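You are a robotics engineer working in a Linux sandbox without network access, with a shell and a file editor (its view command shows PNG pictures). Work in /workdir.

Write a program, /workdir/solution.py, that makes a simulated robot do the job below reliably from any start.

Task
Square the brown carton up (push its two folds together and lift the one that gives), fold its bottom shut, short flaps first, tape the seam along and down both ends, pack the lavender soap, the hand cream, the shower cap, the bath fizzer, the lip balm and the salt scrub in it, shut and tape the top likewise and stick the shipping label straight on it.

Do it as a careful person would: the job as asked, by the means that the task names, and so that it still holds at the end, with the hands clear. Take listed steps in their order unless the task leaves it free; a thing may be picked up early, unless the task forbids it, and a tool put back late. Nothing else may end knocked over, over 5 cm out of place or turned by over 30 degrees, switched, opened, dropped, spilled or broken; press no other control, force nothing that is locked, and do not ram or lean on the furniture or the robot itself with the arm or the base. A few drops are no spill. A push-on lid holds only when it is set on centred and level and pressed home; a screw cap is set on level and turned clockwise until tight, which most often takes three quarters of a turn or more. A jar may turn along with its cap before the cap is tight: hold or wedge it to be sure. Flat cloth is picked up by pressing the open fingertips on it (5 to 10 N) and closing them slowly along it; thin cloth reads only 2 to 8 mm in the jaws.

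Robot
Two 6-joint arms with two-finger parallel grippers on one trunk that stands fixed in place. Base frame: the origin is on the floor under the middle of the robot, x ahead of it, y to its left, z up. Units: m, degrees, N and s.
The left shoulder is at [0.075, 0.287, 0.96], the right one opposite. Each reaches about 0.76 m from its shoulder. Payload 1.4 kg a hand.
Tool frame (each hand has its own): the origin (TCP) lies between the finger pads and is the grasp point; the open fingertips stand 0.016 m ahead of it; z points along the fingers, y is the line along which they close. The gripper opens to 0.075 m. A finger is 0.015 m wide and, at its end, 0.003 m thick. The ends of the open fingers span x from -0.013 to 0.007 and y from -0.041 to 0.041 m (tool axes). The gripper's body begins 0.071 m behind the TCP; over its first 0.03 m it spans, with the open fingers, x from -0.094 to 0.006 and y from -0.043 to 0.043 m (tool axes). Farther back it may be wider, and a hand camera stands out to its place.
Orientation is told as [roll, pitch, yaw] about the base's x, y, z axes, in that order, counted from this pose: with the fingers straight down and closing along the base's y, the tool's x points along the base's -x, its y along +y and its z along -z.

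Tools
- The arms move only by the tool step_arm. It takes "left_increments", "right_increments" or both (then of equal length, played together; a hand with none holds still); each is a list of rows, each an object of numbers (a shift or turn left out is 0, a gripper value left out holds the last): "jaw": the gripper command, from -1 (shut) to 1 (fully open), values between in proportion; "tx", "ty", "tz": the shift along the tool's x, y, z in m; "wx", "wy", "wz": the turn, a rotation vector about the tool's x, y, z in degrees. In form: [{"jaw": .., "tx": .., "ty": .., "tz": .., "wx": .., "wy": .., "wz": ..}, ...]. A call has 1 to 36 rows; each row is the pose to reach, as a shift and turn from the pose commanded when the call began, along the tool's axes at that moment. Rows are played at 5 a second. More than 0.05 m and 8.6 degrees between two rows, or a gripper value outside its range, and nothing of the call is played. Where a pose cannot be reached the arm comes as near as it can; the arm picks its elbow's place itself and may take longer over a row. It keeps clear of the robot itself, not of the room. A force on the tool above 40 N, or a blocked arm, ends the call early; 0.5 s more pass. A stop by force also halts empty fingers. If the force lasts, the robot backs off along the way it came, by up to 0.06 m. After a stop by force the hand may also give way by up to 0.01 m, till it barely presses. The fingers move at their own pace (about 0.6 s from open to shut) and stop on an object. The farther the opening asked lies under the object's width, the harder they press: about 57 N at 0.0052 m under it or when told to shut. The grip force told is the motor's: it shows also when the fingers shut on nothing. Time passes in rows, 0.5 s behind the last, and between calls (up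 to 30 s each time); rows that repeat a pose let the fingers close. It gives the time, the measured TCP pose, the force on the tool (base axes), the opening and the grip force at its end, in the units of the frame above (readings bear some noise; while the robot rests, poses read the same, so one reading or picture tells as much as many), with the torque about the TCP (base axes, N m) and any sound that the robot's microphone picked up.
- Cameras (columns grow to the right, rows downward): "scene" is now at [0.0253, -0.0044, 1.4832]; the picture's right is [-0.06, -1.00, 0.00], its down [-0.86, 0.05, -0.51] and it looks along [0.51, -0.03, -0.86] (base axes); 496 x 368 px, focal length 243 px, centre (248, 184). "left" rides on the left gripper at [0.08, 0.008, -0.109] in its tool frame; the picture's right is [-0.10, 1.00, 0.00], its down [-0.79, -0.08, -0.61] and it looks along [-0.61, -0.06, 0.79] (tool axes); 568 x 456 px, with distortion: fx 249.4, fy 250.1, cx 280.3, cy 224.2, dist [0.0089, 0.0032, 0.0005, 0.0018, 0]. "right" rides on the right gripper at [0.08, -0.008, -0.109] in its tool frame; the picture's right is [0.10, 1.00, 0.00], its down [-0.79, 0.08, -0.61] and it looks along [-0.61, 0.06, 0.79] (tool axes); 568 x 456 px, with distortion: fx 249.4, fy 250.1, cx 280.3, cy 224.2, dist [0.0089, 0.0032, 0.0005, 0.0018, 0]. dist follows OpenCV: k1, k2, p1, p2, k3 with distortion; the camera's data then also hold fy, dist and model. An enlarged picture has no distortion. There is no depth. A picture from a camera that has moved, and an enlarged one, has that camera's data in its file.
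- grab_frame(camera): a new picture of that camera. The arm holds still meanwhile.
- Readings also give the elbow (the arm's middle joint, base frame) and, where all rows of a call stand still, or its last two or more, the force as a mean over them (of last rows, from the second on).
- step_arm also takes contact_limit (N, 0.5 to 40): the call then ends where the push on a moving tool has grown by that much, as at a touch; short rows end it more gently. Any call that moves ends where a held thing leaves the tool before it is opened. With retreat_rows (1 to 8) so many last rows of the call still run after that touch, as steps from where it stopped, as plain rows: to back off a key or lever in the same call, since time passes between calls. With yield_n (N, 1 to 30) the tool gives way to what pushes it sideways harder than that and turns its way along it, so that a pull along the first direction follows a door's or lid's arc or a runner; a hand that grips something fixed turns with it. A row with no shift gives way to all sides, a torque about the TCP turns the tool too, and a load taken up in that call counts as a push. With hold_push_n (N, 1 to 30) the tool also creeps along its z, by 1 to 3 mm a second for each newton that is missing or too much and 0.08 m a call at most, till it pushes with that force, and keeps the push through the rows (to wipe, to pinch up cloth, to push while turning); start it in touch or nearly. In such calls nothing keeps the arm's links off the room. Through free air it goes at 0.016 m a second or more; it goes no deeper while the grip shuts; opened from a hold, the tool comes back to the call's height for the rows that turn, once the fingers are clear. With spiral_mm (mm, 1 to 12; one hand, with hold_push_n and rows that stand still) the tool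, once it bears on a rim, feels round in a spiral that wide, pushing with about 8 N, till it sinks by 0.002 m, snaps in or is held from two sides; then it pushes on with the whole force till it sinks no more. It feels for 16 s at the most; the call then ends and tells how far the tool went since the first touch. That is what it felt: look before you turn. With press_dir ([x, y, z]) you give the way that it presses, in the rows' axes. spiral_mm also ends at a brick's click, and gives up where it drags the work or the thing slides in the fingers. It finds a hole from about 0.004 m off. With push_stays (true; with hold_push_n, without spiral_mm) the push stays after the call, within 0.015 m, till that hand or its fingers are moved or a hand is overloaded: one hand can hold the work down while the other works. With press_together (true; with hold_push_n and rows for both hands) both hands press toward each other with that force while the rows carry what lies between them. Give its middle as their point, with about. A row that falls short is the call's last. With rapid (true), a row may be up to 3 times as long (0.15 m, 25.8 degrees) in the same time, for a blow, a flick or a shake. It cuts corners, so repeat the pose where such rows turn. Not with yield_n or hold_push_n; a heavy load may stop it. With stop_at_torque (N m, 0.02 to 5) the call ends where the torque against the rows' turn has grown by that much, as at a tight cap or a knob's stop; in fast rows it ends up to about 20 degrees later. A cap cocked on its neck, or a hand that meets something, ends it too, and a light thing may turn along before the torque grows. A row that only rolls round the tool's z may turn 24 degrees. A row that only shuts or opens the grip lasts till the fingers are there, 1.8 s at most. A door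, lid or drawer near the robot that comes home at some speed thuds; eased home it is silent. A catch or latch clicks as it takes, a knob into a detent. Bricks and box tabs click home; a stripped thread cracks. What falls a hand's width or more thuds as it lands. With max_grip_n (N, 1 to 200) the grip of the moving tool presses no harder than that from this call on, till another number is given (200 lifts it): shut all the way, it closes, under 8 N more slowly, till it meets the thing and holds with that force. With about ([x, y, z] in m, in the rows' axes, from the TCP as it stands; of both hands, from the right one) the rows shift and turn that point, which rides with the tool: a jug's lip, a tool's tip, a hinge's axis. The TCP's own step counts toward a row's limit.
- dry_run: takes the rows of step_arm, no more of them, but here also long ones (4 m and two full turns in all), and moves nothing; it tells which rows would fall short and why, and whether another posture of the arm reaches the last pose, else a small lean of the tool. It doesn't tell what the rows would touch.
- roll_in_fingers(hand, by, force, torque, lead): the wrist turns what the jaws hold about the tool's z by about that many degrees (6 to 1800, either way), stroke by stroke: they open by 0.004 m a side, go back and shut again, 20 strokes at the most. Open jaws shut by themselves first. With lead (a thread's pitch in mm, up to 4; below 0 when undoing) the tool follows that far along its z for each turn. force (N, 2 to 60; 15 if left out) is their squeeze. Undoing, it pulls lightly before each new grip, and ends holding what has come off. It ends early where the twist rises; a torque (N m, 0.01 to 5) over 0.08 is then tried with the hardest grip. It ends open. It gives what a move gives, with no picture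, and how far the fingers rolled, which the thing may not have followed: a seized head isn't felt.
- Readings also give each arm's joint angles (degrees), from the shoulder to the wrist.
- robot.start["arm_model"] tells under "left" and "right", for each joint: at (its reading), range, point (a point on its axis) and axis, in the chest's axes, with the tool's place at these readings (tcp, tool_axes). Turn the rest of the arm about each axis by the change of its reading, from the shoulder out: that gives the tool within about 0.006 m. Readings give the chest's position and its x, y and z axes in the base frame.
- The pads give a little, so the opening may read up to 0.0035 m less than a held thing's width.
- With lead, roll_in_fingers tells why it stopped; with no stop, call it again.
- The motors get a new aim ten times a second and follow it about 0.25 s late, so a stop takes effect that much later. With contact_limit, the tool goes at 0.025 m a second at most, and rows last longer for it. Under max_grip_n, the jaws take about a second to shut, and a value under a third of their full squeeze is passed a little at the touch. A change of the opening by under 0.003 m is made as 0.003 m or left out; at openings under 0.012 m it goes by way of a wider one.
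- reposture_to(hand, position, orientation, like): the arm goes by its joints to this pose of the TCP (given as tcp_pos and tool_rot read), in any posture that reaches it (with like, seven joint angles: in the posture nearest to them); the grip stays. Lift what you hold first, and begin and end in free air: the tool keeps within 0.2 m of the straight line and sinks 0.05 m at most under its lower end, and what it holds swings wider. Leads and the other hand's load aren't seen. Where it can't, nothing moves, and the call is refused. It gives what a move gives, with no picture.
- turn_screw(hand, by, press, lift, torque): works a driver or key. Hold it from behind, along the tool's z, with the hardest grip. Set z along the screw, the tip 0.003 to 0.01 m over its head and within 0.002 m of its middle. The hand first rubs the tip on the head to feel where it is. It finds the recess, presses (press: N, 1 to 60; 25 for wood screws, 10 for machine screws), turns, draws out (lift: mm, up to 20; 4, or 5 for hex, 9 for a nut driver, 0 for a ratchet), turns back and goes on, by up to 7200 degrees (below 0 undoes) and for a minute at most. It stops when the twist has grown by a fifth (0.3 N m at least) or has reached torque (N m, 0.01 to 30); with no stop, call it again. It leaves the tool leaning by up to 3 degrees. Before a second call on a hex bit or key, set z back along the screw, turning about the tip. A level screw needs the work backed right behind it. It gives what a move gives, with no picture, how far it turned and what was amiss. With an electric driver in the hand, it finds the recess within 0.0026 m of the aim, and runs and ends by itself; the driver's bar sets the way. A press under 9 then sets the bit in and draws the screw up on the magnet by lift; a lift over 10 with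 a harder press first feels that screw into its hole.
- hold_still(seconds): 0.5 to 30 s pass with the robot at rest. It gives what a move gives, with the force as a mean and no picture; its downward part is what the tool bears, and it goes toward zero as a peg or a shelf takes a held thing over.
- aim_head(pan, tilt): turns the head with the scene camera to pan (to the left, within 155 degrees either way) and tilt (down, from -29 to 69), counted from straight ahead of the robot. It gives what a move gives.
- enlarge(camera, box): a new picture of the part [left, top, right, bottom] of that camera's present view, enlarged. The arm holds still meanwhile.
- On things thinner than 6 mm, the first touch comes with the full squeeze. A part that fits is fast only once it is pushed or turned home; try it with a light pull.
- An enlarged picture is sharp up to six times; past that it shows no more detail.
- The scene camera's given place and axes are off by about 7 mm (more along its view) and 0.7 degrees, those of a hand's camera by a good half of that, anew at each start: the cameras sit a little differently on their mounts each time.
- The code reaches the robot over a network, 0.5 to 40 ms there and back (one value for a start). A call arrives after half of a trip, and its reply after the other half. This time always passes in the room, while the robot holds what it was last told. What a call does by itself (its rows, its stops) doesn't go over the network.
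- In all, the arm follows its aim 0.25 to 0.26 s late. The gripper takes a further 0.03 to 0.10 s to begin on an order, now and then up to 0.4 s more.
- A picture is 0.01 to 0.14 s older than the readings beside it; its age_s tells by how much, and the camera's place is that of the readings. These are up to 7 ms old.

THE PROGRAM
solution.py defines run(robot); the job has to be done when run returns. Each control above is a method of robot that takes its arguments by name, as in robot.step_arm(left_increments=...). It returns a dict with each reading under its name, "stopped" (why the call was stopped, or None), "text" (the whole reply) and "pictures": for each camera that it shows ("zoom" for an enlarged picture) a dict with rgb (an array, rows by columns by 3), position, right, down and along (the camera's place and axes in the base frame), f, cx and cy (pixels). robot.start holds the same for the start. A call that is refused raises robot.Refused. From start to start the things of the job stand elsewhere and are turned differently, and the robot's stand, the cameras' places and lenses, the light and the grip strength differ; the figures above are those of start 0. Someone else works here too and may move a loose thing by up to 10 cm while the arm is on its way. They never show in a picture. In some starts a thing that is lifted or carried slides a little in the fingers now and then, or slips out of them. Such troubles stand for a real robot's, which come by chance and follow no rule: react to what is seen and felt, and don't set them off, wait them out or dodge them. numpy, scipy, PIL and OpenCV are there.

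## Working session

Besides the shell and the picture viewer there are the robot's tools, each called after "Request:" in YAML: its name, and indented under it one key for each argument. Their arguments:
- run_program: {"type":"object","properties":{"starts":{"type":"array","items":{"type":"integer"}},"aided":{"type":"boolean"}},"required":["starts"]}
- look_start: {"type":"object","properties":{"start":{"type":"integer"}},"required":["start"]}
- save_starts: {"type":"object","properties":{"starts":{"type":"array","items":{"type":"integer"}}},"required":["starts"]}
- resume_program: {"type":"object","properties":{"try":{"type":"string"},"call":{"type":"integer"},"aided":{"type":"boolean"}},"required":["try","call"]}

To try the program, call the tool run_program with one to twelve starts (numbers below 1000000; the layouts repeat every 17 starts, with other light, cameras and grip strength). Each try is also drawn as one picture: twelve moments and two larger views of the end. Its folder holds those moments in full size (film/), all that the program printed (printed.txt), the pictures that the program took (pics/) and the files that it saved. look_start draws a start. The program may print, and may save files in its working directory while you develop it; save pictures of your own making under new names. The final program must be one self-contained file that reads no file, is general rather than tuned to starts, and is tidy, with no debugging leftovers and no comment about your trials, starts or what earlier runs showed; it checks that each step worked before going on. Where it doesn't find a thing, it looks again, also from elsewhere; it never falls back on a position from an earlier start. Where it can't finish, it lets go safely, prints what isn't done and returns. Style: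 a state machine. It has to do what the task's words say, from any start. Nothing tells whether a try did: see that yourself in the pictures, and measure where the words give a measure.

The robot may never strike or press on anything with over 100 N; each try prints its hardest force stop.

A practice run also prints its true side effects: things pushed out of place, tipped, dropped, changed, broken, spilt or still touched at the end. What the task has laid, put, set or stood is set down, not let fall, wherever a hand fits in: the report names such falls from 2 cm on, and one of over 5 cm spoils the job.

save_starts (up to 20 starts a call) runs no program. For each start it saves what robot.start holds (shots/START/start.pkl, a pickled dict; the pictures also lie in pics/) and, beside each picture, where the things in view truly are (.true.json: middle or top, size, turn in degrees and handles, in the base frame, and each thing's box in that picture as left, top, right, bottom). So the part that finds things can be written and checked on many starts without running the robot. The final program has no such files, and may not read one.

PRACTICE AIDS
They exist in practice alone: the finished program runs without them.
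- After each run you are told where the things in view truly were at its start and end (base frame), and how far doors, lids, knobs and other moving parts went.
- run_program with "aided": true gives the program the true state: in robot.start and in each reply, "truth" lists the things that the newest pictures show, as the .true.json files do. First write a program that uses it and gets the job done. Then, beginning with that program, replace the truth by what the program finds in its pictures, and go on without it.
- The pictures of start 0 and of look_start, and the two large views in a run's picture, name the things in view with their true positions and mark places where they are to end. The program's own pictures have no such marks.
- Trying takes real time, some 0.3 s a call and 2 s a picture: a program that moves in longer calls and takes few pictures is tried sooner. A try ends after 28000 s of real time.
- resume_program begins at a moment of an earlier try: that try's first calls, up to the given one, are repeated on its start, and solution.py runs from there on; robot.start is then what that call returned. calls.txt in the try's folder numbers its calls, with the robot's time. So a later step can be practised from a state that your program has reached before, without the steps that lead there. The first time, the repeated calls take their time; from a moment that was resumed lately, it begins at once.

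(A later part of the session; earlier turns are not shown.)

Request:
resume_program:
  try: "084_start25"
  call: 613
  aided: true

```text
start 25: the program ran to its end; ended at 898 s after 77 calls; force stops 0; side effects: none; picture: runs/087_start25/film.png
truly, at the start (base frame, m): lavender soap middle [0.515, -0.368, 0.758], turned 90.0 degrees; brown carton inside top [0.355, 0.083, 0.818], turned -68.0 degrees; hand cream middle [0.431, -0.349, 0.759], turned 84.0 degrees; shower cap middle [0.345, -0.364, 0.757], turned 90.0 degrees; bath fizzer middle [0.351, -0.25, 0.762], turned 84.0 degrees; lip balm middle [0.436, -0.246, 0.754], turned 87.0 degrees; salt scrub middle [0.517, -0.263, 0.762], turned 87.0 degrees; shipping label middle [0.605, 0.296, 0.815], turned -93.0 degrees; brown carton left bottom flap middle [0.304, 0.1, 0.748], turned to 0.0 degrees (shut 90.0, open 0.0); brown carton front bottom flap middle [0.314, 0.066, 0.742], turned to 0.0 degrees (shut 90.0, open 0.0); brown carton left wall middle [0.383, 0.132, 0.748], turned to 2.0 degrees (shut 90.0, open 0.0); brown carton back bottom flap middle [0.37, -0.072, 0.751], turned to 0.0 degrees (shut 90.0, open 0.0); brown carton right bottom flap middle [0.387, -0.103, 0.744], turned to -0.0 degrees (shut 90.0, open 0.0); brown carton back wall middle [0.453, -0.039, 0.751], turned to 178.0 degrees (shut 90.0, open 0.0); brown carton left top flap middle [0.461, 0.165, 0.748], turned to 0.0 degrees (shut 90.0, open 0.0); brown carton front top flap middle [0.478, 0.134, 0.742], turned to 0.0 degrees (shut 90.0, open 0.0)
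truly, at the end (base frame, m): brown carton middle [0.305, 0.103, 0.792], turned 26.0 degrees; lavender soap middle [0.348, 0.006, 0.76], turned -153.0 degrees; brown carton inside top [0.338, 0.034, 0.748], turned 26.0 degrees; hand cream middle [0.348, 0.078, 0.762], turned -155.0 degrees; shower cap middle [0.417, 0.039, 0.76], turned -154.0 degrees; bath fizzer middle [0.28, -0.032, 0.765], turned 120.0 degrees; lip balm middle [0.36, 0.017, 0.783], turned 136.0 degrees; salt scrub middle [0.261, 0.03, 0.765], turned -157.0 degrees; shipping label middle [0.605, 0.296, 0.815], turned -93.0 degrees; brown carton front top flap middle [0.305, 0.103, 0.881], turned to -0.0 degrees (shut 90.0, open 0.0); gift tray middle [0.433, -0.314, 0.745], turned 87.0 degrees; brown carton right top flap middle [0.444, 0.085, 0.877], turned to -6.2 degrees (shut 90.0, open 0.0); red tape gun middle [0.419, 0.496, 0.769], turned -54.0 degrees; brown carton back top flap middle [0.374, -0.034, 0.881], turned to 1.0 degrees (shut 90.0, open 0.0); brown carton left top flap middle [0.238, -0.015, 0.877], turned to -1.1 degrees (shut 90.0, open 0.0); brown carton right wall middle [0.44, 0.083, 0.792], turned to 88.9 degrees (shut 90.0, open 0.0)
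truly, parts that move: brown carton left bottom flap turns from 90 (shut) to 0 (open) degrees: 0 at the start, 0 to 89.9 on the way, 89.8 at the end; brown carton front bottom flap turns from 90 (shut) to 0 (open) degrees: 0 at the start, 0 to 90.2 on the way, 90.2 at the end; brown carton left wall turns from 90 (shut) to 0 (open) degrees: 2 at the start, 2 to 88.9 on the way, 88.9 at the end; brown carton back bottom flap turns from 90 (shut) to 0 (open) degrees: 0 at the start, 0 to 90.2 on the way, 90.1 at the end; brown carton right bottom flap turns from 90 (shut) to 0 (open) degrees: -0 at the start, -0 to 89.9 on the way, 89.8 at the end; brown carton back wall turns from 90 (shut) to 0 (open) degrees: 178 at the start, 91.1 to 178 on the way, 91.1 at the end; brown carton left top flap turns from 90 (shut) to 0 (open) degrees: 0 at the start, -4.1 to 0 on the way, -1.1 at the end; brown carton front top flap turns from 90 (shut) to 0 (open) degrees: 0 at the start, -0.7 to 0.3 on the way, -0 at the end
```

Request:
resume_program:
  try: "084_start31"
  call: 873
  aided: true

```text
start 31: the program ran to its end; ended at 1285 s after 110 calls; force stops 0; side effects: none; picture: runs/088_start31/film.png
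truly, at the start (base frame, m): lavender soap middle [0.478, -0.328, 0.758], turned 44.0 degrees; brown carton inside top [0.393, 0.274, 0.818], turned -96.0 degrees; hand cream middle [0.433, -0.254, 0.759], turned 38.0 degrees; shower cap middle [0.363, -0.203, 0.757], turned 44.0 degrees; bath fizzer middle [0.45, -0.128, 0.762], turned 38.0 degrees; lip balm middle [0.511, -0.187, 0.754], turned 41.0 degrees; salt scrub middle [0.555, -0.257, 0.762], turned 41.0 degrees; shipping label middle [0.636, 0.352, 0.815], turned -94.0 degrees; brown carton back bottom flap middle [0.335, 0.129, 0.751], turned to 0.0 degrees (shut 90.0, open 0.0); brown carton right bottom flap middle [0.335, 0.094, 0.744], turned to -0.0 degrees (shut 90.0, open 0.0); brown carton back wall middle [0.423, 0.121, 0.751], turned to 178.0 degrees (shut 90.0, open 0.0); brown carton front bottom flap middle [0.349, 0.278, 0.742], turned to 0.0 degrees (shut 90.0, open 0.0); brown carton right wall middle [0.42, 0.085, 0.744], turned to 2.0 degrees (shut 90.0, open 0.0); brown carton left bottom flap middle [0.357, 0.313, 0.748], turned to 0.0 degrees (shut 90.0, open 0.0); brown carton left wall middle [0.441, 0.305, 0.748], turned to 2.0 degrees (shut 90.0, open 0.0); brown carton back top flap middle [0.512, 0.112, 0.751], turned to 0.0 degrees (shut 90.0, open 0.0)
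truly, at the end (base frame, m): brown carton middle [0.394, 0.109, 0.792], turned 25.0 degrees; hand cream middle [0.435, 0.082, 0.761], turned 23.0 degrees; shipping label middle [0.636, 0.352, 0.815], turned -94.0 degrees; brown carton right top flap middle [0.494, 0.07, 0.839], turned to 90.0 degrees (shut 90.0, open 0.0); brown carton right wall middle [0.528, 0.087, 0.792], turned to 89.1 degrees (shut 90.0, open 0.0); brown carton front top flap middle [0.41, 0.075, 0.843], turned to 90.3 degrees (shut 90.0, open 0.0); brown carton back top flap middle [0.444, 0.005, 0.843], turned to 90.3 degrees (shut 90.0, open 0.0); brown carton back wall middle [0.46, -0.029, 0.792], turned to 90.9 degrees (shut 90.0, open 0.0); brown carton left top flap middle [0.359, 0.01, 0.839], turned to 90.0 degrees (shut 90.0, open 0.0); brown carton left wall middle [0.325, -0.007, 0.792], turned to 89.1 degrees (shut 90.0, open 0.0); label feeder middle [0.662, 0.351, 0.777], turned -94.0 degrees; gift tray middle [0.462, -0.234, 0.745], turned 41.0 degrees; carton leaflet middle [0.905, 0.08, 0.873], turned -76.0 degrees; red tape gun middle [0.48, 0.522, 0.769], turned -60.0 degrees
truly, parts that move: brown carton back bottom flap turns from 90 (shut) to 0 (open) degrees: 0 at the start, 0 to 90 on the way, 90 at the end; brown carton right bottom flap turns from 90 (shut) to 0 (open) degrees: -0 at the start, -0 to 89.7 on the way, 89.7 at the end; brown carton back wall turns from 90 (shut) to 0 (open) degrees: 178 at the start, 90.9 to 178 on the way, 90.9 at the end; brown carton front bottom flap turns from 90 (shut) to 0 (open) degrees: 0 at the start, 0 to 90 on the way, 90 at the end; brown carton right wall turns from 90 (shut) to 0 (open) degrees: 2 at the start,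 2 to 89.1 on the way, 89.1 at the end; brown carton left bottom flap turns from 90 (shut) to 0 (open) degrees: 0 at the start, 0 to 0 on the way, 0 at the end; brown carton left wall turns from 90 (shut) to 0 (open) degrees: 2 at the start, 2 to 89.1 on the way, 89.1 at the end; brown carton back top flap turns from 90 (shut) to 0 (open) degrees: 0 at the start, 0 to 90.3 on the way, 90.3 at the end
Trouble with bringing the carton back within reach: the carton has moved
```

```bash
cd /workdir; ls runs | tail -8; wc -l runs/088_start31/log.txt runs/087_start25/log.txt; grep -n -i "trouble\|enter\|==" runs/088_start31/log.txt | head -60
```

```text
084_start18
084_start25
084_start31
084_start33
085_start25
086_start31
087_start25
088_start31
  88 runs/088_start31/log.txt
  41 runs/087_start25/log.txt
 129 total
2:== bring_back call 873 t 1141 cpu 0
7:TROUBLE bring_back the carton has moved
15:== tape call 884 t 1155 cpu 4
88:== peel call 983 t 1284 cpu 9
```

```bash
cd /workdir/src; cp -r /workdir/src /workdir/src_088; wc -l *.py; cat j_flaps.py
```

```text
   211 a_geo.py
   183 b_plan.py
   208 c_arms.py
    26 d_carton.py
   100 dev_rig.py
   243 e_eyes.py
   134 f_fit.py
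    76 fake.py
    51 g_shapes.py
   330 h_bench.py
   200 i_square.py
   232 j_flaps.py
   135 k_gun.py
   180 k_tape.py
    76 l_flip.py
    59 lib.py
   118 m_pack.py
    95 n_label.py
   223 o_job.py
     4 x1.py
    15 x2.py
     3 x3.py
    38 x4.py
    14 x5.py
    41 x6.py
     6 x7.py
  3001 total
# ------------------------------------------------------- folding the flaps

def off_flap(g, h, T):
    """The pose over a flap from which the open fingers can go round it to T."""
    ends = [shifted(about(T, tip_of(T), T[:3, 1], deg), 0.04 * unit(Z - T[2, 1] * T[:3, 1])) for deg in range(-30, 31, 5)]
    return ends[choose(g, h, [[blend(T, E, 0.5), E] for E in ends], width=0.035, other=g.body(OTHER[h]), cost=np.abs(np.linspace(-0.3, 0.3, 13)))]


def pinch(g, h, which, slide, keep_clear):
    """Takes hold of a long flap, in a way that still suits after a slide of the carton."""
    F = flap_frame(g.carton.squared(which), g.carton.rim, which, g.carton.flaps[which] * (g.carton.flaps[which] > 15))
    keys = [(x, slope, flip) for x in np.arange(-0.085, 0.04, 0.015) for slope in range(-50, 51, 5) for flip in (90, -90)]
    holds = np.array([F @ tip([CARD / 2, x, FLAP - 0.025], spin(0, slope) @ spin(2, flip) @ DOWN) for x, slope, flip in keys])
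    cost = 2 * lack(ik(h, holds)[1], 12) + V(*[(x / 0.25) ** 2 + (slope / 120) ** 2 for x, slope, _ in keys])
    best = choose(g, h, (slide @ holds)[:, None], width=0.01, other=keep_clear, cost=cost)
    log('   pinch', keys[best])  # dev
    above = off_flap(g, h, holds[best])
    g.travel(h, above, width=0.035)
    moved = g.confirm(g.carton, slack=0.012)
    g.follow({h: [moved @ above, moved @ holds[best]]}, v=0.05)
    g.grip(h, 0)
    g.show('pinch', [h])  # dev
    if not 0.0015 < g.width(h) < 0.007:
        raise Trouble('the flap is not between the fingers')
    g.relax(h)
    g.push[h] = -3 * Z


def release(g, h):
    """Lets go of a pinched flap and draws the fingers off it."""
    g.relax(h)
    g.grip(h, 0.035)
    g.move({h: off_flap(g, h, g.aim[h])}, v=0.08)


def drag(g, h, slide):
    """Slides the carton by the flap that a hand pinches."""
    g.push[h] = np.zeros(3)
    g.carton.expect(frame=slide @ g.carton.frame)
    g.follow({h: [blend(pose(), slide, s) @ g.aim[h] for s in (0.25, 0.5, 0.75, 1, 1)]}, v=0.05, w=20, most=5)
    g.relax(h)


def move_carton(g, goal):
    """Slides the open carton to the goal by its left flap, with the hand toward which that points."""
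    h, slide = 'left' if g.carton.flaps[LEFT] <= 15 else 'right', goal @ inv(g.carton.frame)
    g.stand_back(OTHER[h])
    pinch(g, h, LEFT, slide, g.body(OTHER[h]))
    drag(g, h, slide)
    g.show('dragged', [h]); g.snap(goal[:3, 3], 2)  # dev
    release(g, h)


def splay(g, h, which):
    """Bends a long flap outward, so that the short flaps can pass it."""
    F = flap_frame(g.carton.squared(which), g.carton.rim, which, 0)
    pinch(g, h, which, about(pose(), F[:3, 3], F[:3, 1], 24), g.body(OTHER[h]))
    g.push[h] = np.zeros(3)
    for T in [about(g.aim[h], F[:3, 3], F[:3, 1], deg) for deg in (12, 24, 24, 6)]:
        g.follow({h: T}, hold=[OTHER[h]], most=8)
        g.show('splay', F=g.carton.frame); g.snap(F[:3, 3])  # dev
    release(g, h)


SHORT = {-22: 0, -12: 0, -3: 1, 5: 4, 13: 5, 22: 5, 32: 5, 45: 4, 60: 3, 75: 3, 90: 3, 105: 3, 119: 3, 131: 3}   # a short flap's angles and forces


def short_path(g, h, which, S, other=None):
    """Tool poses and openings with which the fingertips bend a short flap well past square, and poses for the way back.

    While nothing else keeps the carton square, the tips start apart: they turn the skewed end wall square, but no farther,
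    before the flap's corners can catch on the long flaps."""
    carton, steps = g.carton, V(*SHORT)
    rim, opposite = carton.rim, min(carton.flaps[(which + 2) % 4], 62)
    steps[0] -= max(0, 90 - carton.angle)
    widths = 0.032 * (steps < 50) * (carton.way == STANDING and opposite < 45)
    frames = [flap_frame(S, rim, which, a) for a in steps]
    points = [at(F, [0.005, np.interp(a, (65, 110), (-0.038, 0)), np.interp(a, (75, 105), (0.057, 0.054))]) for a, F in zip(steps, frames)]
    holder = [] if other else [block(S @ flat(0, 0, 90 * which, 0), (-0.11, -0.3, rim + 0.1), (0.02, -0.03, rim + 0.35))]
    scenes = [carton_blocks(S, rim, np.roll((max(a, -10) + (20 if a < 50 else 5), 0, opposite, 0), which)) + holder for a in steps]

    def off_face(k, R):
        y = R[:, :, 1] @ frames[max(k, 2)][:3, :3]
        return (widths[k] > 0) * ((y[:, 0] / 0.2) ** 2 + (np.maximum(np.abs(y[:, 2]) - 0.35, 0) / 0.1) ** 2)

    path = trace(g, h, points, scenes, other, widths, off_face)
    for k in np.flatnonzero(widths):
        y, n = path[k][:3, 1], spin(2, -4) @ frames[max(k, 2)][:3, 0]
        path[k] = about(path[k], points[k], np.cross(n, y), np.degrees(np.arcsin(y @ n)))
    return path, widths, [shifted(T, (points[-1] - p) * (1, 1, 0)) for T, p in zip(path[11:5:-1], points[11:5:-1])]


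def crease_short(g, which, goal, doubt):
    """One hand holds a long flap, and by it slides the carton to the goal; the other bends a short flap so far that it stays half shut."""
    carton, (h, holder, wall) = g.carton, ('left', 'right', RIGHT) if which == FAR else ('right', 'left', LEFT)
    slide, in_the_way = goal @ inv(carton.squared(wall)), carton.flaps[(wall + 2) % 4] + doubt > 2
    pinch(g, holder, wall, slide, swept(h, short_path(g, h, which, goal)[0][1::2], hand_balls(0.02)))
    if np.any(gap(goal, carton.squared(wall)) > (0.015, 5)):
        drag(g, holder, slide)
        g.push[holder] = -3 * Z
        g.look(carton)
    if in_the_way:
        splay(g, h, (wall + 2) % 4)
    S = carton.squared(wall)
    path, widths, back = short_path(g, h, which, S, g.body(holder))
    check(h, path[:8], width=widths[0], other=g.body(holder))  # dev
    g.travel(h, path[0], width=widths[0])
    g.settle(h)
    carton.expect(frame=S, angle=90 if carton.way == UPRIGHT else 88, flaps={which: 67})
    for k, (deg, force) in list(enumerate(SHORT.items()))[1:]:
        if widths[k] < widths[k - 1]:
            g.grip(h, 0)
        g.drag[h] = -force * flap_frame(S, carton.rim, which, deg)[:3, 0]
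        g.follow({h: path[k]}, hold=[holder], most=6)
        if deg in (13, 45, 60, 75, 105, 131): g.show(deg, F=S)  # dev
        if deg in (32, 131): g.snap(at(S, Z * carton.rim))  # dev
        if np.linalg.norm(g.error(h)) > 0.022:
            g.relax(*HANDS)
            g.move({h: path[k - 1::-1]}, v=0.08)
            raise Trouble('the flap is caught')
    g.relax(*HANDS)
    g.move({h: back}, v=0.1)
    g.stand_back(h)
    release(g, holder)


def bar(S, rim, up=0.0, lean=8, y=0.022):
    """The left tool with the slanting edge of its shut fingers lying along the seam."""
    R = S[:3, :3] @ spin(0, -lean) @ axes([cos(50), 0, -sin(50)], x=Z)
    return tip(at(S, [0.058, y, rim + up]), R)


NOTCH = V(-0.03, 0, -0.016)   # on the slanting edge of the shut fingers
SWING = {8: 18, 16: 18, 24: 15, 33: 11, 42: 8, 52: 6, 64: 5, 75: 5, 86: 5}   # a long flap's angles, and the force at each


def edge_path(S, rim, which, x, start, azimuth, lean):
    """Tool poses that come down on a long flap's edge with the fingers' slanting edge and swing it shut."""
    R, path = spin(2, azimuth) @ spin(0, lean) @ axes([-cos(48), 0, -sin(48)], x=Z), []
    for a in (start, *SWING):
        edge = at(flap_frame(S, rim, which, a), [CARD / 2, x if which == RIGHT else -x, FLAP + 0.001])
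        path.append(pose(edge, flap_frame(S, rim, which, max(-10, a - 80))[:3, :3] @ R) @ pose(-NOTCH))
    return [shifted(path[0], 0.035 * Z), shifted(path[0], 0.008 * Z)] + path


def plan_edge(g, h, which, places, other, angles):
    S, rim, start = g.carton.frame, g.carton.rim, np.clip(g.carton.flaps[which], -10, 5)
    keys = [(x, az, lean) for x in places for az in range(-60, 61, 5) for lean in range(-30, 31, 10)]
    options = [edge_path(S, rim, which, x, start, az, lean) for x, az, lean in keys]
    cost = V(*[(az / 150) ** 2 + (lean / 80) ** 2 for _, az, lean in keys])
    return options[choose(g, h, [P[:9] for P in options], [carton_blocks(S, rim, angles)], other=other, cost=cost)]


def crease_long(g, h, path, midway=lambda: None):
    """Bends a long flap flat and lets it come back. The force is steep, so that the light carton neither slides nor tips."""
    g.follow({h: path[1]}, v=0.06)
    g.settle(h)
    for T, (deg, force) in zip(path[2:], [(0, 12), *SWING.items()]):
        g.push[h] = -force * Z
        g.move({h: T}, v=0.05)
        if deg == 52:
            midway()
        if deg in (24, 52, 86): g.show(deg, F=g.carton.frame)  # dev
        if deg in (52, 86): g.snap(tip_of(T))  # dev
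    g.push[h] = np.zeros(3)
    g.move({h: path[-2:5:-1] + [shifted(path[6], Z * up) for up in (0.01, 0.04)]}, v=0.06)


def face_arc(S, rim, which, x, start, reach=0.054):
    """The way of a fingertip that presses a creased long flap flat."""
    along = x if which == RIGHT else -x
    return np.array([at(flap_frame(S, rim, which, a), [0.006, along, reach]) for a in np.linspace(start - 16, 90, 7)])


def crease_first_long(g):
    """The left fingers hold both short flaps down till the right long flap is over them."""
    S, rim = g.carton.frame, g.carton.rim
    path = plan_edge(g, 'right', RIGHT, (0.05, 0.065, 0.08), swept('left', [bar(S, rim, up) for up in (-0.008, 0.01)], hand_balls(0)), [None] * 4)
    g.travel('right', path[0], width=0)
    g.travel('left', bar(S, rim, 0.05, 10, 0.015), width=0)
    g.still_there(g.carton)
    g.follow({'left': [bar(S, rim, 0.03, 8, 0.018), bar(S, rim, 0.01), bar(S, rim, -0.008)]}, v=0.05)
    g.show('bar', F=S); g.snap(at(S, Z * rim))  # dev
    g.carton.expect(flaps={FAR: 80, NEAR: 80, RIGHT: 32})

    def leave():
        options = [[shifted(bar(S, rim, up, 8 + lean * up / 0.12, 0.022 + y * (up / 0.12) ** 2), -back * up * S[:3, 0]) for up in (0.01, 0.04, 0.08, 0.12)]
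                   for lean in (10, 20, 30, 40) for y in (0.02, 0.04, 0.06) for back in (0, 0.25, 0.5)]
        g.move({'left': options[choose(g, 'left', options, [carton_blocks(S, rim, (None, 0, None, 52))], other=g.body('right'))]}, v=0.08)
        g.stand_back('left')

    crease_long(g, 'right', path, leave)


def crease_second_long(g):
    path = plan_edge(g, 'left', LEFT, (-0.04, 0, 0.04), g.body('right'), [None, None, None, g.carton.flaps[RIGHT]])
    g.travel('left', path[0], width=0)
    g.still_there(g.carton)
    g.carton.expect(flaps={LEFT: 42})
    crease_long(g, 'left', path)


def shut_long(g, keep_clear):
    """Presses both long flaps flat and leaves the right hand on them, with a finger on each."""
    S, rim, start = g.carton.frame, g.carton.rim, np.clip(g.carton.flaps, 25, 60)
    turns = [S[:3, :3] @ spin(2, across) @ spin(1, lean) @ DOWN for across in range(30, 51, 5) for lean in range(-60, -29, 5)]
    widths, arc = [0.042 / abs(R[:, 1] @ S[:3, 1]) for R in turns], face_arc(S, rim, RIGHT, 0.08, start[RIGHT]) + 0.004 * Z
    options = [[tip(p + R[:, 1] * np.sign(R[:, 1] @ S[:3, 1]) * (width + 0.003) / 2, R) for p in arc] for R, width in zip(turns, widths)]
    best = choose(g, 'right', options, [[block(S, (-0.115, -0.08, 0), (0.115, 0.08, rim))]], 0.06, keep_clear,
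                  V(*[R[2, 2] / 3 for R in turns]))
    scenes = [carton_blocks(S, rim, (None, a + 8, None, start[RIGHT])) for a in np.linspace(start[LEFT], 90, 7)]
    paths = {'right': options[best]}
    paths['left'] = trace(g, 'left', face_arc(S, rim, LEFT, -0.05, start[LEFT]), scenes, swept('right', options[best][-1:], hand_balls(widths[best])))
    for h, which, width, force in (('left', LEFT, 0, 9), ('right', RIGHT, widths[best], 19)):
        g.travel(h, paths[h][0], width=width)
        if h == 'left':
            g.still_there(g.carton)
        g.settle(h)
        g.move({h: paths[h][1:]}, v=0.05)
        g.push[h] = -force * Z
        g.follow({h: paths[h][-1:] * 2})
        g.carton.x[4 + which] = 90
        g.show('shut', F=S); g.snap(at(S, Z * rim))  # dev
    g.relax('left')
    g.carton.x[4:8] = 90
    g.back_off('left')
    g.follow({'right': paths['right'][-1:] * 2})
    g.stand_back('left')
    g.look(g.carton)
    g.carton.x[4:8] = 90
```

```bash
cd /workdir; cut -c1-220 runs/088_start31/log.txt; echo ------; cut -c1-220 runs/087_start25/log.txt
```

```text
resumed 084_start31 873 0.00040000000000001146 [ 0.2981  0.3308  0.9952  0.2989 -0.3306  0.9978]
== bring_back call 873 t 1141 cpu 0
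   choose pinch right 265 room 31 clear 60 apart 60
   pinch (np.float64(0.0049999999999999906), -20, -90)
   choose off_flap right 6 room 43 clear 60 apart 60
      [876] see carton: 436 42 23 90 87 51 85 40 r0.63 n285 | true 432 42 23 89 88 48 87 48
TROUBLE bring_back the carton has moved
[876]  l [301 328 982] e[ 1 -2 -2] 0d F[-1  0  0] w0 | r [438  20 902] e[ 5 -1  0] 1d F[-1  2 -1] w35
   choose back_off right 2 room 32 clear 12 apart 60
      [880] see carton: 435 42 23 90 88 51 83 41 r0.69 n308 | true 433 42 23 90 nan nan nan nan
      [881] see tape gun: 510 499 -59 r0.83 n276 
      [882] see label feeder: 634 348 -4 r0.82 n203 | true 636 352 -4
      [883] see tray: 460 -233 41 r0.83 n158 
      [884] see leaflet: 817 56 13 r0.85 n240 
== tape call 884 t 1155 cpu 4
   choose shut_long right 30 room 33 clear 21 apart 34
   trace left 0.0 45/33 45/32 44/30 44/28 44/25 44/22 44/18
      [886] see carton: 435 42 23 90 88 51 83 41 r0.78 n122 | true 432 42 23 89 87 48 87 40
[891] shut l [-46  20 113] e[ 4 -1  4] 1d F[ 0 -1 -9] w0 | r [-565 -478  244] e[2 1 0] 0d F[ 0  1 -1] w35
      [892] snap 432 42 23 89 90 90 90 40
[900] shut l [-47  20 113] e[ 3 -1  4] 1d F[-1  1 -7] w0 | r [ 54   5 112] e[ 0  4 -1] 1d F[  1   0 -17] w65
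      [901] snap 432 42 23 89 90 90 90 90
   choose back_off left 9 room 41 clear 20 apart 45
      [906] see carton: 438 42 23 90 90 90 90 90 r0.75 n226 | true 432 42 23 89 90 90 90 90
      [908] see tape gun: 508 499 -60 r0.80 n174 | true 509 502 -59
[911] gun l [445 551 749] e[-1  0 -1] 0d F[ 3  2 -1] w22
   seat -3 -1.8 rate [ 0.78 55.  ]
   choose bring_gun left 3 room 14 clear 40 apart 60
   seat -3 -1.9 rate [ 0.78 55.  ]
   slip [0 0 0]
[920] ('hover', (np.float64(-0.1435), 0.06130000000000001, 0)) l [-142    0   60] e[ 1  0 -1] 0d F[ 0 -1  0] w22 | r [ 50   2 111] e[-1  1 -2] 1d F[  0   0 -19] w65
   call 921 | heard: rip
[921] [-0.126  0.061  0.   ] l [-131   -1   59] e[-6 -1 -2] 1d F[ 5 -3 -1] w22 | r [ 50   2 111] e[-1  1 -2] 1d F[  0   0 -18] w65
[922] [-0.126  0.061  0.   ] l [-132   -1   61] e[-6 -1  0] 1d F[4 4 3] w22 | r [ 50   2 111] e[-1  1 -2] 1d F[  0   1 -19] w65
[923] [-0.126  0.061  0.   ] l [-133   -1   60] e[-7 -1 -1] 1d F[4 1 0] w22 | r [ 50   2 111] e[-1  1 -2] 1d F[  0   0 -19] w65
      [924] snap 432 42 23 89 90 90 90 90
   call 925 | heard: rip
[925] [-0.126  0.073  0.   ] l [-133   -3   75] e[ 0 -3  2] 1d F[ 5 -1  1] w22 | r [ 50   2 111] e[-1  1 -2] 1d F[  0  -1 -18] w65
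[926] [-0.126  0.085  0.   ] l [-132   -3   88] e[ 1 -3  3] 1d F[5 1 3] w22 | r [ 50   2 111] e[-1  1 -2] 1d F[  0   0 -19] w65
[927] [-0.126  0.097  0.   ] l [-129   -7  106] e[ 3 -7  9] 2d F[ 4 -2  1] w22 | r [ 50   2 111] e[-1  1 -2] 1d F[  1   1 -19] w65
   call 932 | heard: rip
[932] ('hover', (-0.092, 0.1183, 0)) l [-96  -5 125] e[ 3 -5  7] 1d F[ 0  1 -5] w22 | r [ 50   2 111] e[-1  0 -2] 1d F[ -1   0 -18] w65
[933] [-0.09   0.117  0.   ] l [-93  -7 127] e[ 4 -7  9] 2d F[ 0 -2 -9] w22 | r [ 50   2 111] e[-1  0 -2] 1d F[  0  -1 -18] w65
[934] [-0.09   0.117  0.   ] l [-93  -3 126] e[ 3 -3  9] 1d F[ 1  1 -5] w22 | r [ 50   2 111] e[-1  0 -2] 1d F[  1   0 -19] w65
[935] [-0.09   0.117  0.   ] l [-95   0 127] e[ 1  0 10] 0d F[-2  1 -8] w22 | r [ 50   2 111] e[-1  0 -2] 1d F[  0   0 -19] w65
[936] [-0.076  0.118  0.   ] l [-91  -1 127] e[-9 -1 -1] 1d F[  2  -2 -11] w22 | r [ 50   2 111] e[-1  0 -2] 1d F[  0   0 -19] w65
      [937] snap 432 42 23 89 90 90 90 90
   choose holding_pose right 1421 room 33 clear 18 apart 60
   call 943 | heard: rip
[943] [-0.062  0.118  0.   ] l [-63   1 126] e[ 6  1 -2] 1d F[ 2 -1 -9] w22 | r [ 11 -53 111] e[1 5 1] 2d F[  0   0 -23] w0
[944] [-0.042  0.118  7.317] l [-43   1 126] e[ 6  1 -2] 1d F[ 1  0 -8] w22 | r [ 11 -53 111] e[1 5 1] 2d F[  1  -1 -24] w0
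   call 945 | heard: rip
[945] [-0.022  0.118 14.634] l [-31   1 125] e[-3  1 -3] 1d F[  3  -1 -10] w22 | r [ 11 -53 111] e[1 5 0] 2d F[  0   0 -22] w0
   call 946 | heard: rip
[946] [-0.002  0.118 21.951] l [-10   2 124] e[-2  2 -4] 1d F[ 2 -2 -9] w22 | r [ 11 -53 111] e[1 5 0] 2d F[  0   0 -23] w0
   call 947 | heard: rip
[947] [ 0.018  0.118 29.268] l [ 13   0 123] e[ 1  0 -5] 1d F[ 3 -1 -9] w22 | r [ 11 -53 111] e[1 5 0] 2d F[  0   0 -24] w0
[948] [ 0.038  0.118 37.385] l [ 31   3 123] e[-1  3 -5] 0d F[ -1   0 -10] w22 | r [ 10 -53 112] e[0 5 1] 2d F[  0   0 -23] w0
   call 949 | heard: rip
[949] [ 0.058  0.118 45.59 ] l [ 51   2 122] e[-1  2 -6] 1d F[ 5 -2 -9] w22 | r [ 10 -53 112] e[0 5 1] 2d F[  0   0 -23] w0
   call 950 | heard: rip
[950] [ 0.078  0.118 53.795] l [ 70   1 122] e[-2  1 -6] 0d F[ 6 -2 -9] w22 | r [ 10 -53 112] e[0 5 1] 2d F[  0   0 -23] w0
   call 951 | heard: rip
[951] [ 0.098  0.118 62.   ] l [ 92   0 121] e[ 1  0 -7] 0d F[ 1  0 -9] w22 | r [ 10 -53 112] e[0 5 1] 2d F[  0   0 -24] w0
[952] [ 0.106  0.118 62.   ] l [103  -1 119] e[ 4 -1 -9] 1d F[ 7 -2 -3] w22 | r [ 10 -53 112] e[0 5 1] 2d F[  1   0 -23] w0
[957] ('hover', (np.float64(0.1295), 0.0868, 62)) l [126   0  90] e[ 3  0 -6] 1d F[-6  4  2] w22 | r [ 10 -53 112] e[0 5 1] 2d F[ -1   0 -22] w0
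   call 958 | heard: rip
[958] [ 0.126  0.087 62.   ] l [126  -3  90] e[ 7 -3 -7] 2d F[-11   2   1] w22 | r [ 10 -53 112] e[0 5 1] 2d F[  0   0 -24] w0
[959] [ 0.126  0.087 62.   ] l [126  -1  95] e[ 7 -1 -2] 1d F[ 5 -2  0] w22 | r [ 10 -53 112] e[0 5 1] 2d F[  0   0 -23] w0
[960] [ 0.126  0.087 62.   ] l [121   0  95] e[ 1  0 -2] 2d F[-11   0   0] w22 | r [ 10 -53 112] e[0 5 1] 2d F[  0   0 -24] w0
   call 961 | heard: rip
[961] [ 0.126  0.078 62.   ] l [118   0  86] e[-2  0 -2] 1d F[-1 -2  0] w22 | r [ 10 -53 112] e[0 5 1] 2d F[  0   0 -24] w0
[962] [ 0.126  0.069 62.   ] l [120  -2  81] e[-1 -2  2] 1d F[-15   1   1] w22 | r [ 10 -53 112] e[0 5 1] 2d F[ -1  -1 -23] w0
[963] [ 0.126  0.069 62.   ] l [118   1  80] e[-2  1  1] 1d F[ 2 -3 -1] w22 | r [ 10 -53 112] e[0 5 1] 2d F[  0   0 -24] w0
      [964] snap 425 39 25 89 90 90 90 90
[965] [ 0.126  0.069 50.   ] l [119  -1  77] e[-2 -1 -2] 0d F[-14   1   1] w22 | r [ 10 -53 112] e[0 5 1] 2d F[  1   0 -24] w0
[966] [ 0.128  0.069 42.   ] l [116   1  79] e[-7  1  0] 1d F[-7  0  1] w22 | r [ 10 -53 112] e[0 5 1] 2d F[  1  -1 -24] w0
   call 967 | heard: snap
[967] [ 0.13   0.069 38.   ] l [116   2  80] e[-9  2  1] 1d F[-11   1  -1] w22 | r [ 10 -53 112] e[0 5 1] 2d F[  0  -1 -23] w0
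[968] ('hover', (np.float64(0.1655), 0.1528, 35)) l [160  -1 162] e[ 0 -1  0] 1d F[ 7 -2  0] w22 | r [ 10 -53 112] e[0 5 1] 2d F[  0   1 -23] w0
   whole True
      [979] see carton: 428 38 24 90 90 90 90 90 r0.49 n293 | true 425 39 25 89 90 90 90 90
      [980] see carton: 428 38 24 90 90 90 90 90 r0.49 n586 (200) (200) | true 425 39 25 89 90 90 90 90
   choose look_from left 688 room 22 clear 41 apart 60
   tape [0.51 0.5  0.49 0.47 0.46 0.43 0.44 0.43 0.44 0.43 0.42 0.42] [1.06 1.04 1.04 1.06 1.05 1.04 1.03 1.   1.02 1.02 1.04 1.04]
   tape [0.38 0.42 0.42] [1.17 1.13 1.14]
   tape [0.43 0.44 0.41] [1.15 1.14 1.13]
== peel call 983 t 1284 cpu 9
------
resumed 084_start25 613 0.000500000000000056 [ 0.1064  0.6105  0.9984  0.093  -0.6381  0.9965]
== make_room call 613 t 804 cpu 0
   choose pinch left 269 room 31 clear 60 apart 60
   pinch (np.float64(0.0049999999999999906), -10, -90)
   choose off_flap left 6 room 18 clear 60 apart 60
      [616] see carton: 375 -5 28 90 -6 0 -1 1 r0.70 n317 | true 372 -8 28 90 -6 0 -1 1
[619] pinch l [334  59 894] e[ 0 -1  1] 0d F[-2  1 -5] w2
[624] dragged l [304 102 894] e[0 0 0] 0d F[-1  1  3] w2
      [625] snap 338 34 26 90 -6 -0 -1 1
   choose off_flap left 6 room 21 clear 60 apart 60
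      [630] see carton: 341 37 26 90 -5 -0 -1 1 r0.61 n473 (219) (64) | true 338 34 26 90 -6 -0 -1 1
== pack call 630 t 826 cpu 4
   choose pick right 50 room 33 clear 12 apart 60
lip balm (0.0, 0, 5)
      [632] see lip balm: 431 -104 0 -0 0 0 r0.80 n56 | true 430 -104 113
[635] grip r [ 0  0 -7] e[-1  0  1] 0d F[-2 -1 -4] w39
   squeeze 31.3
      [637] see carton: 341 37 26 90 -6 0 -1 1 r0.61 n473 | true 338 34 26 90 -6 nan nan 1
   choose way_in right 10 room 18 clear 8 apart 60
   way (10, 0.02) [19. 19. 18. 18. 23.]
      [639] see carton: 340 37 26 90 -6 0 -1 1 r0.64 n363 | true 338 34 26 90 -6 -0 -1 1
[646] over r [  8 -28  70] e[-1 -1  1] 0d F[-2 -1  0] w39
[653] down r [ 10 -27  39] e[1 0 6] 0d F[-4 -1 -5] w39
      [654] snap 338 34 26 90 nan nan nan 1
   above slot -2
== pack call 657 t 859 cpu 7
   choose pick right 1662 room 26 clear 17 apart 60
salt scrub (270.0, 0, -5)
      [659] see salt scrub: 516 -262 0 0 0 0 r0.84 n63 | true 518 -263 87
[662] grip r [ 1  1 -4] e[1 1 0] 0d F[ 0  0 -1] w47
   squeeze 30.2
      [664] see carton: 341 37 26 90 -5 0 -2 1 r0.59 n473 | true 338 34 26 90 -6 -0 nan 1
   choose way_in right 13 room 28 clear 13 apart 60
   way (15, 0) [28. 30. 31. 35. 38.]
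      [666] see carton: 341 37 26 90 -5 0 -2 1 r0.60 n257 | true 337 33 26 89 -6 -0 -1 1
[675] over r [-67  30  81] e[1 1 2] 0d F[0 1 0] w47
[683] down r [-76  30  39] e[-7  1  8] 2d F[ 0  0 -7] w47
      [684] snap 337 33 26 89 nan -0 -3 1
   above slot 14
      [690] see carton: 340 37 26 90 -6 0 -1 1 r0.62 n476 | true 338 34 26 90 -6 -0 -1 1
== near_flap call 690 t 898 cpu 12
```

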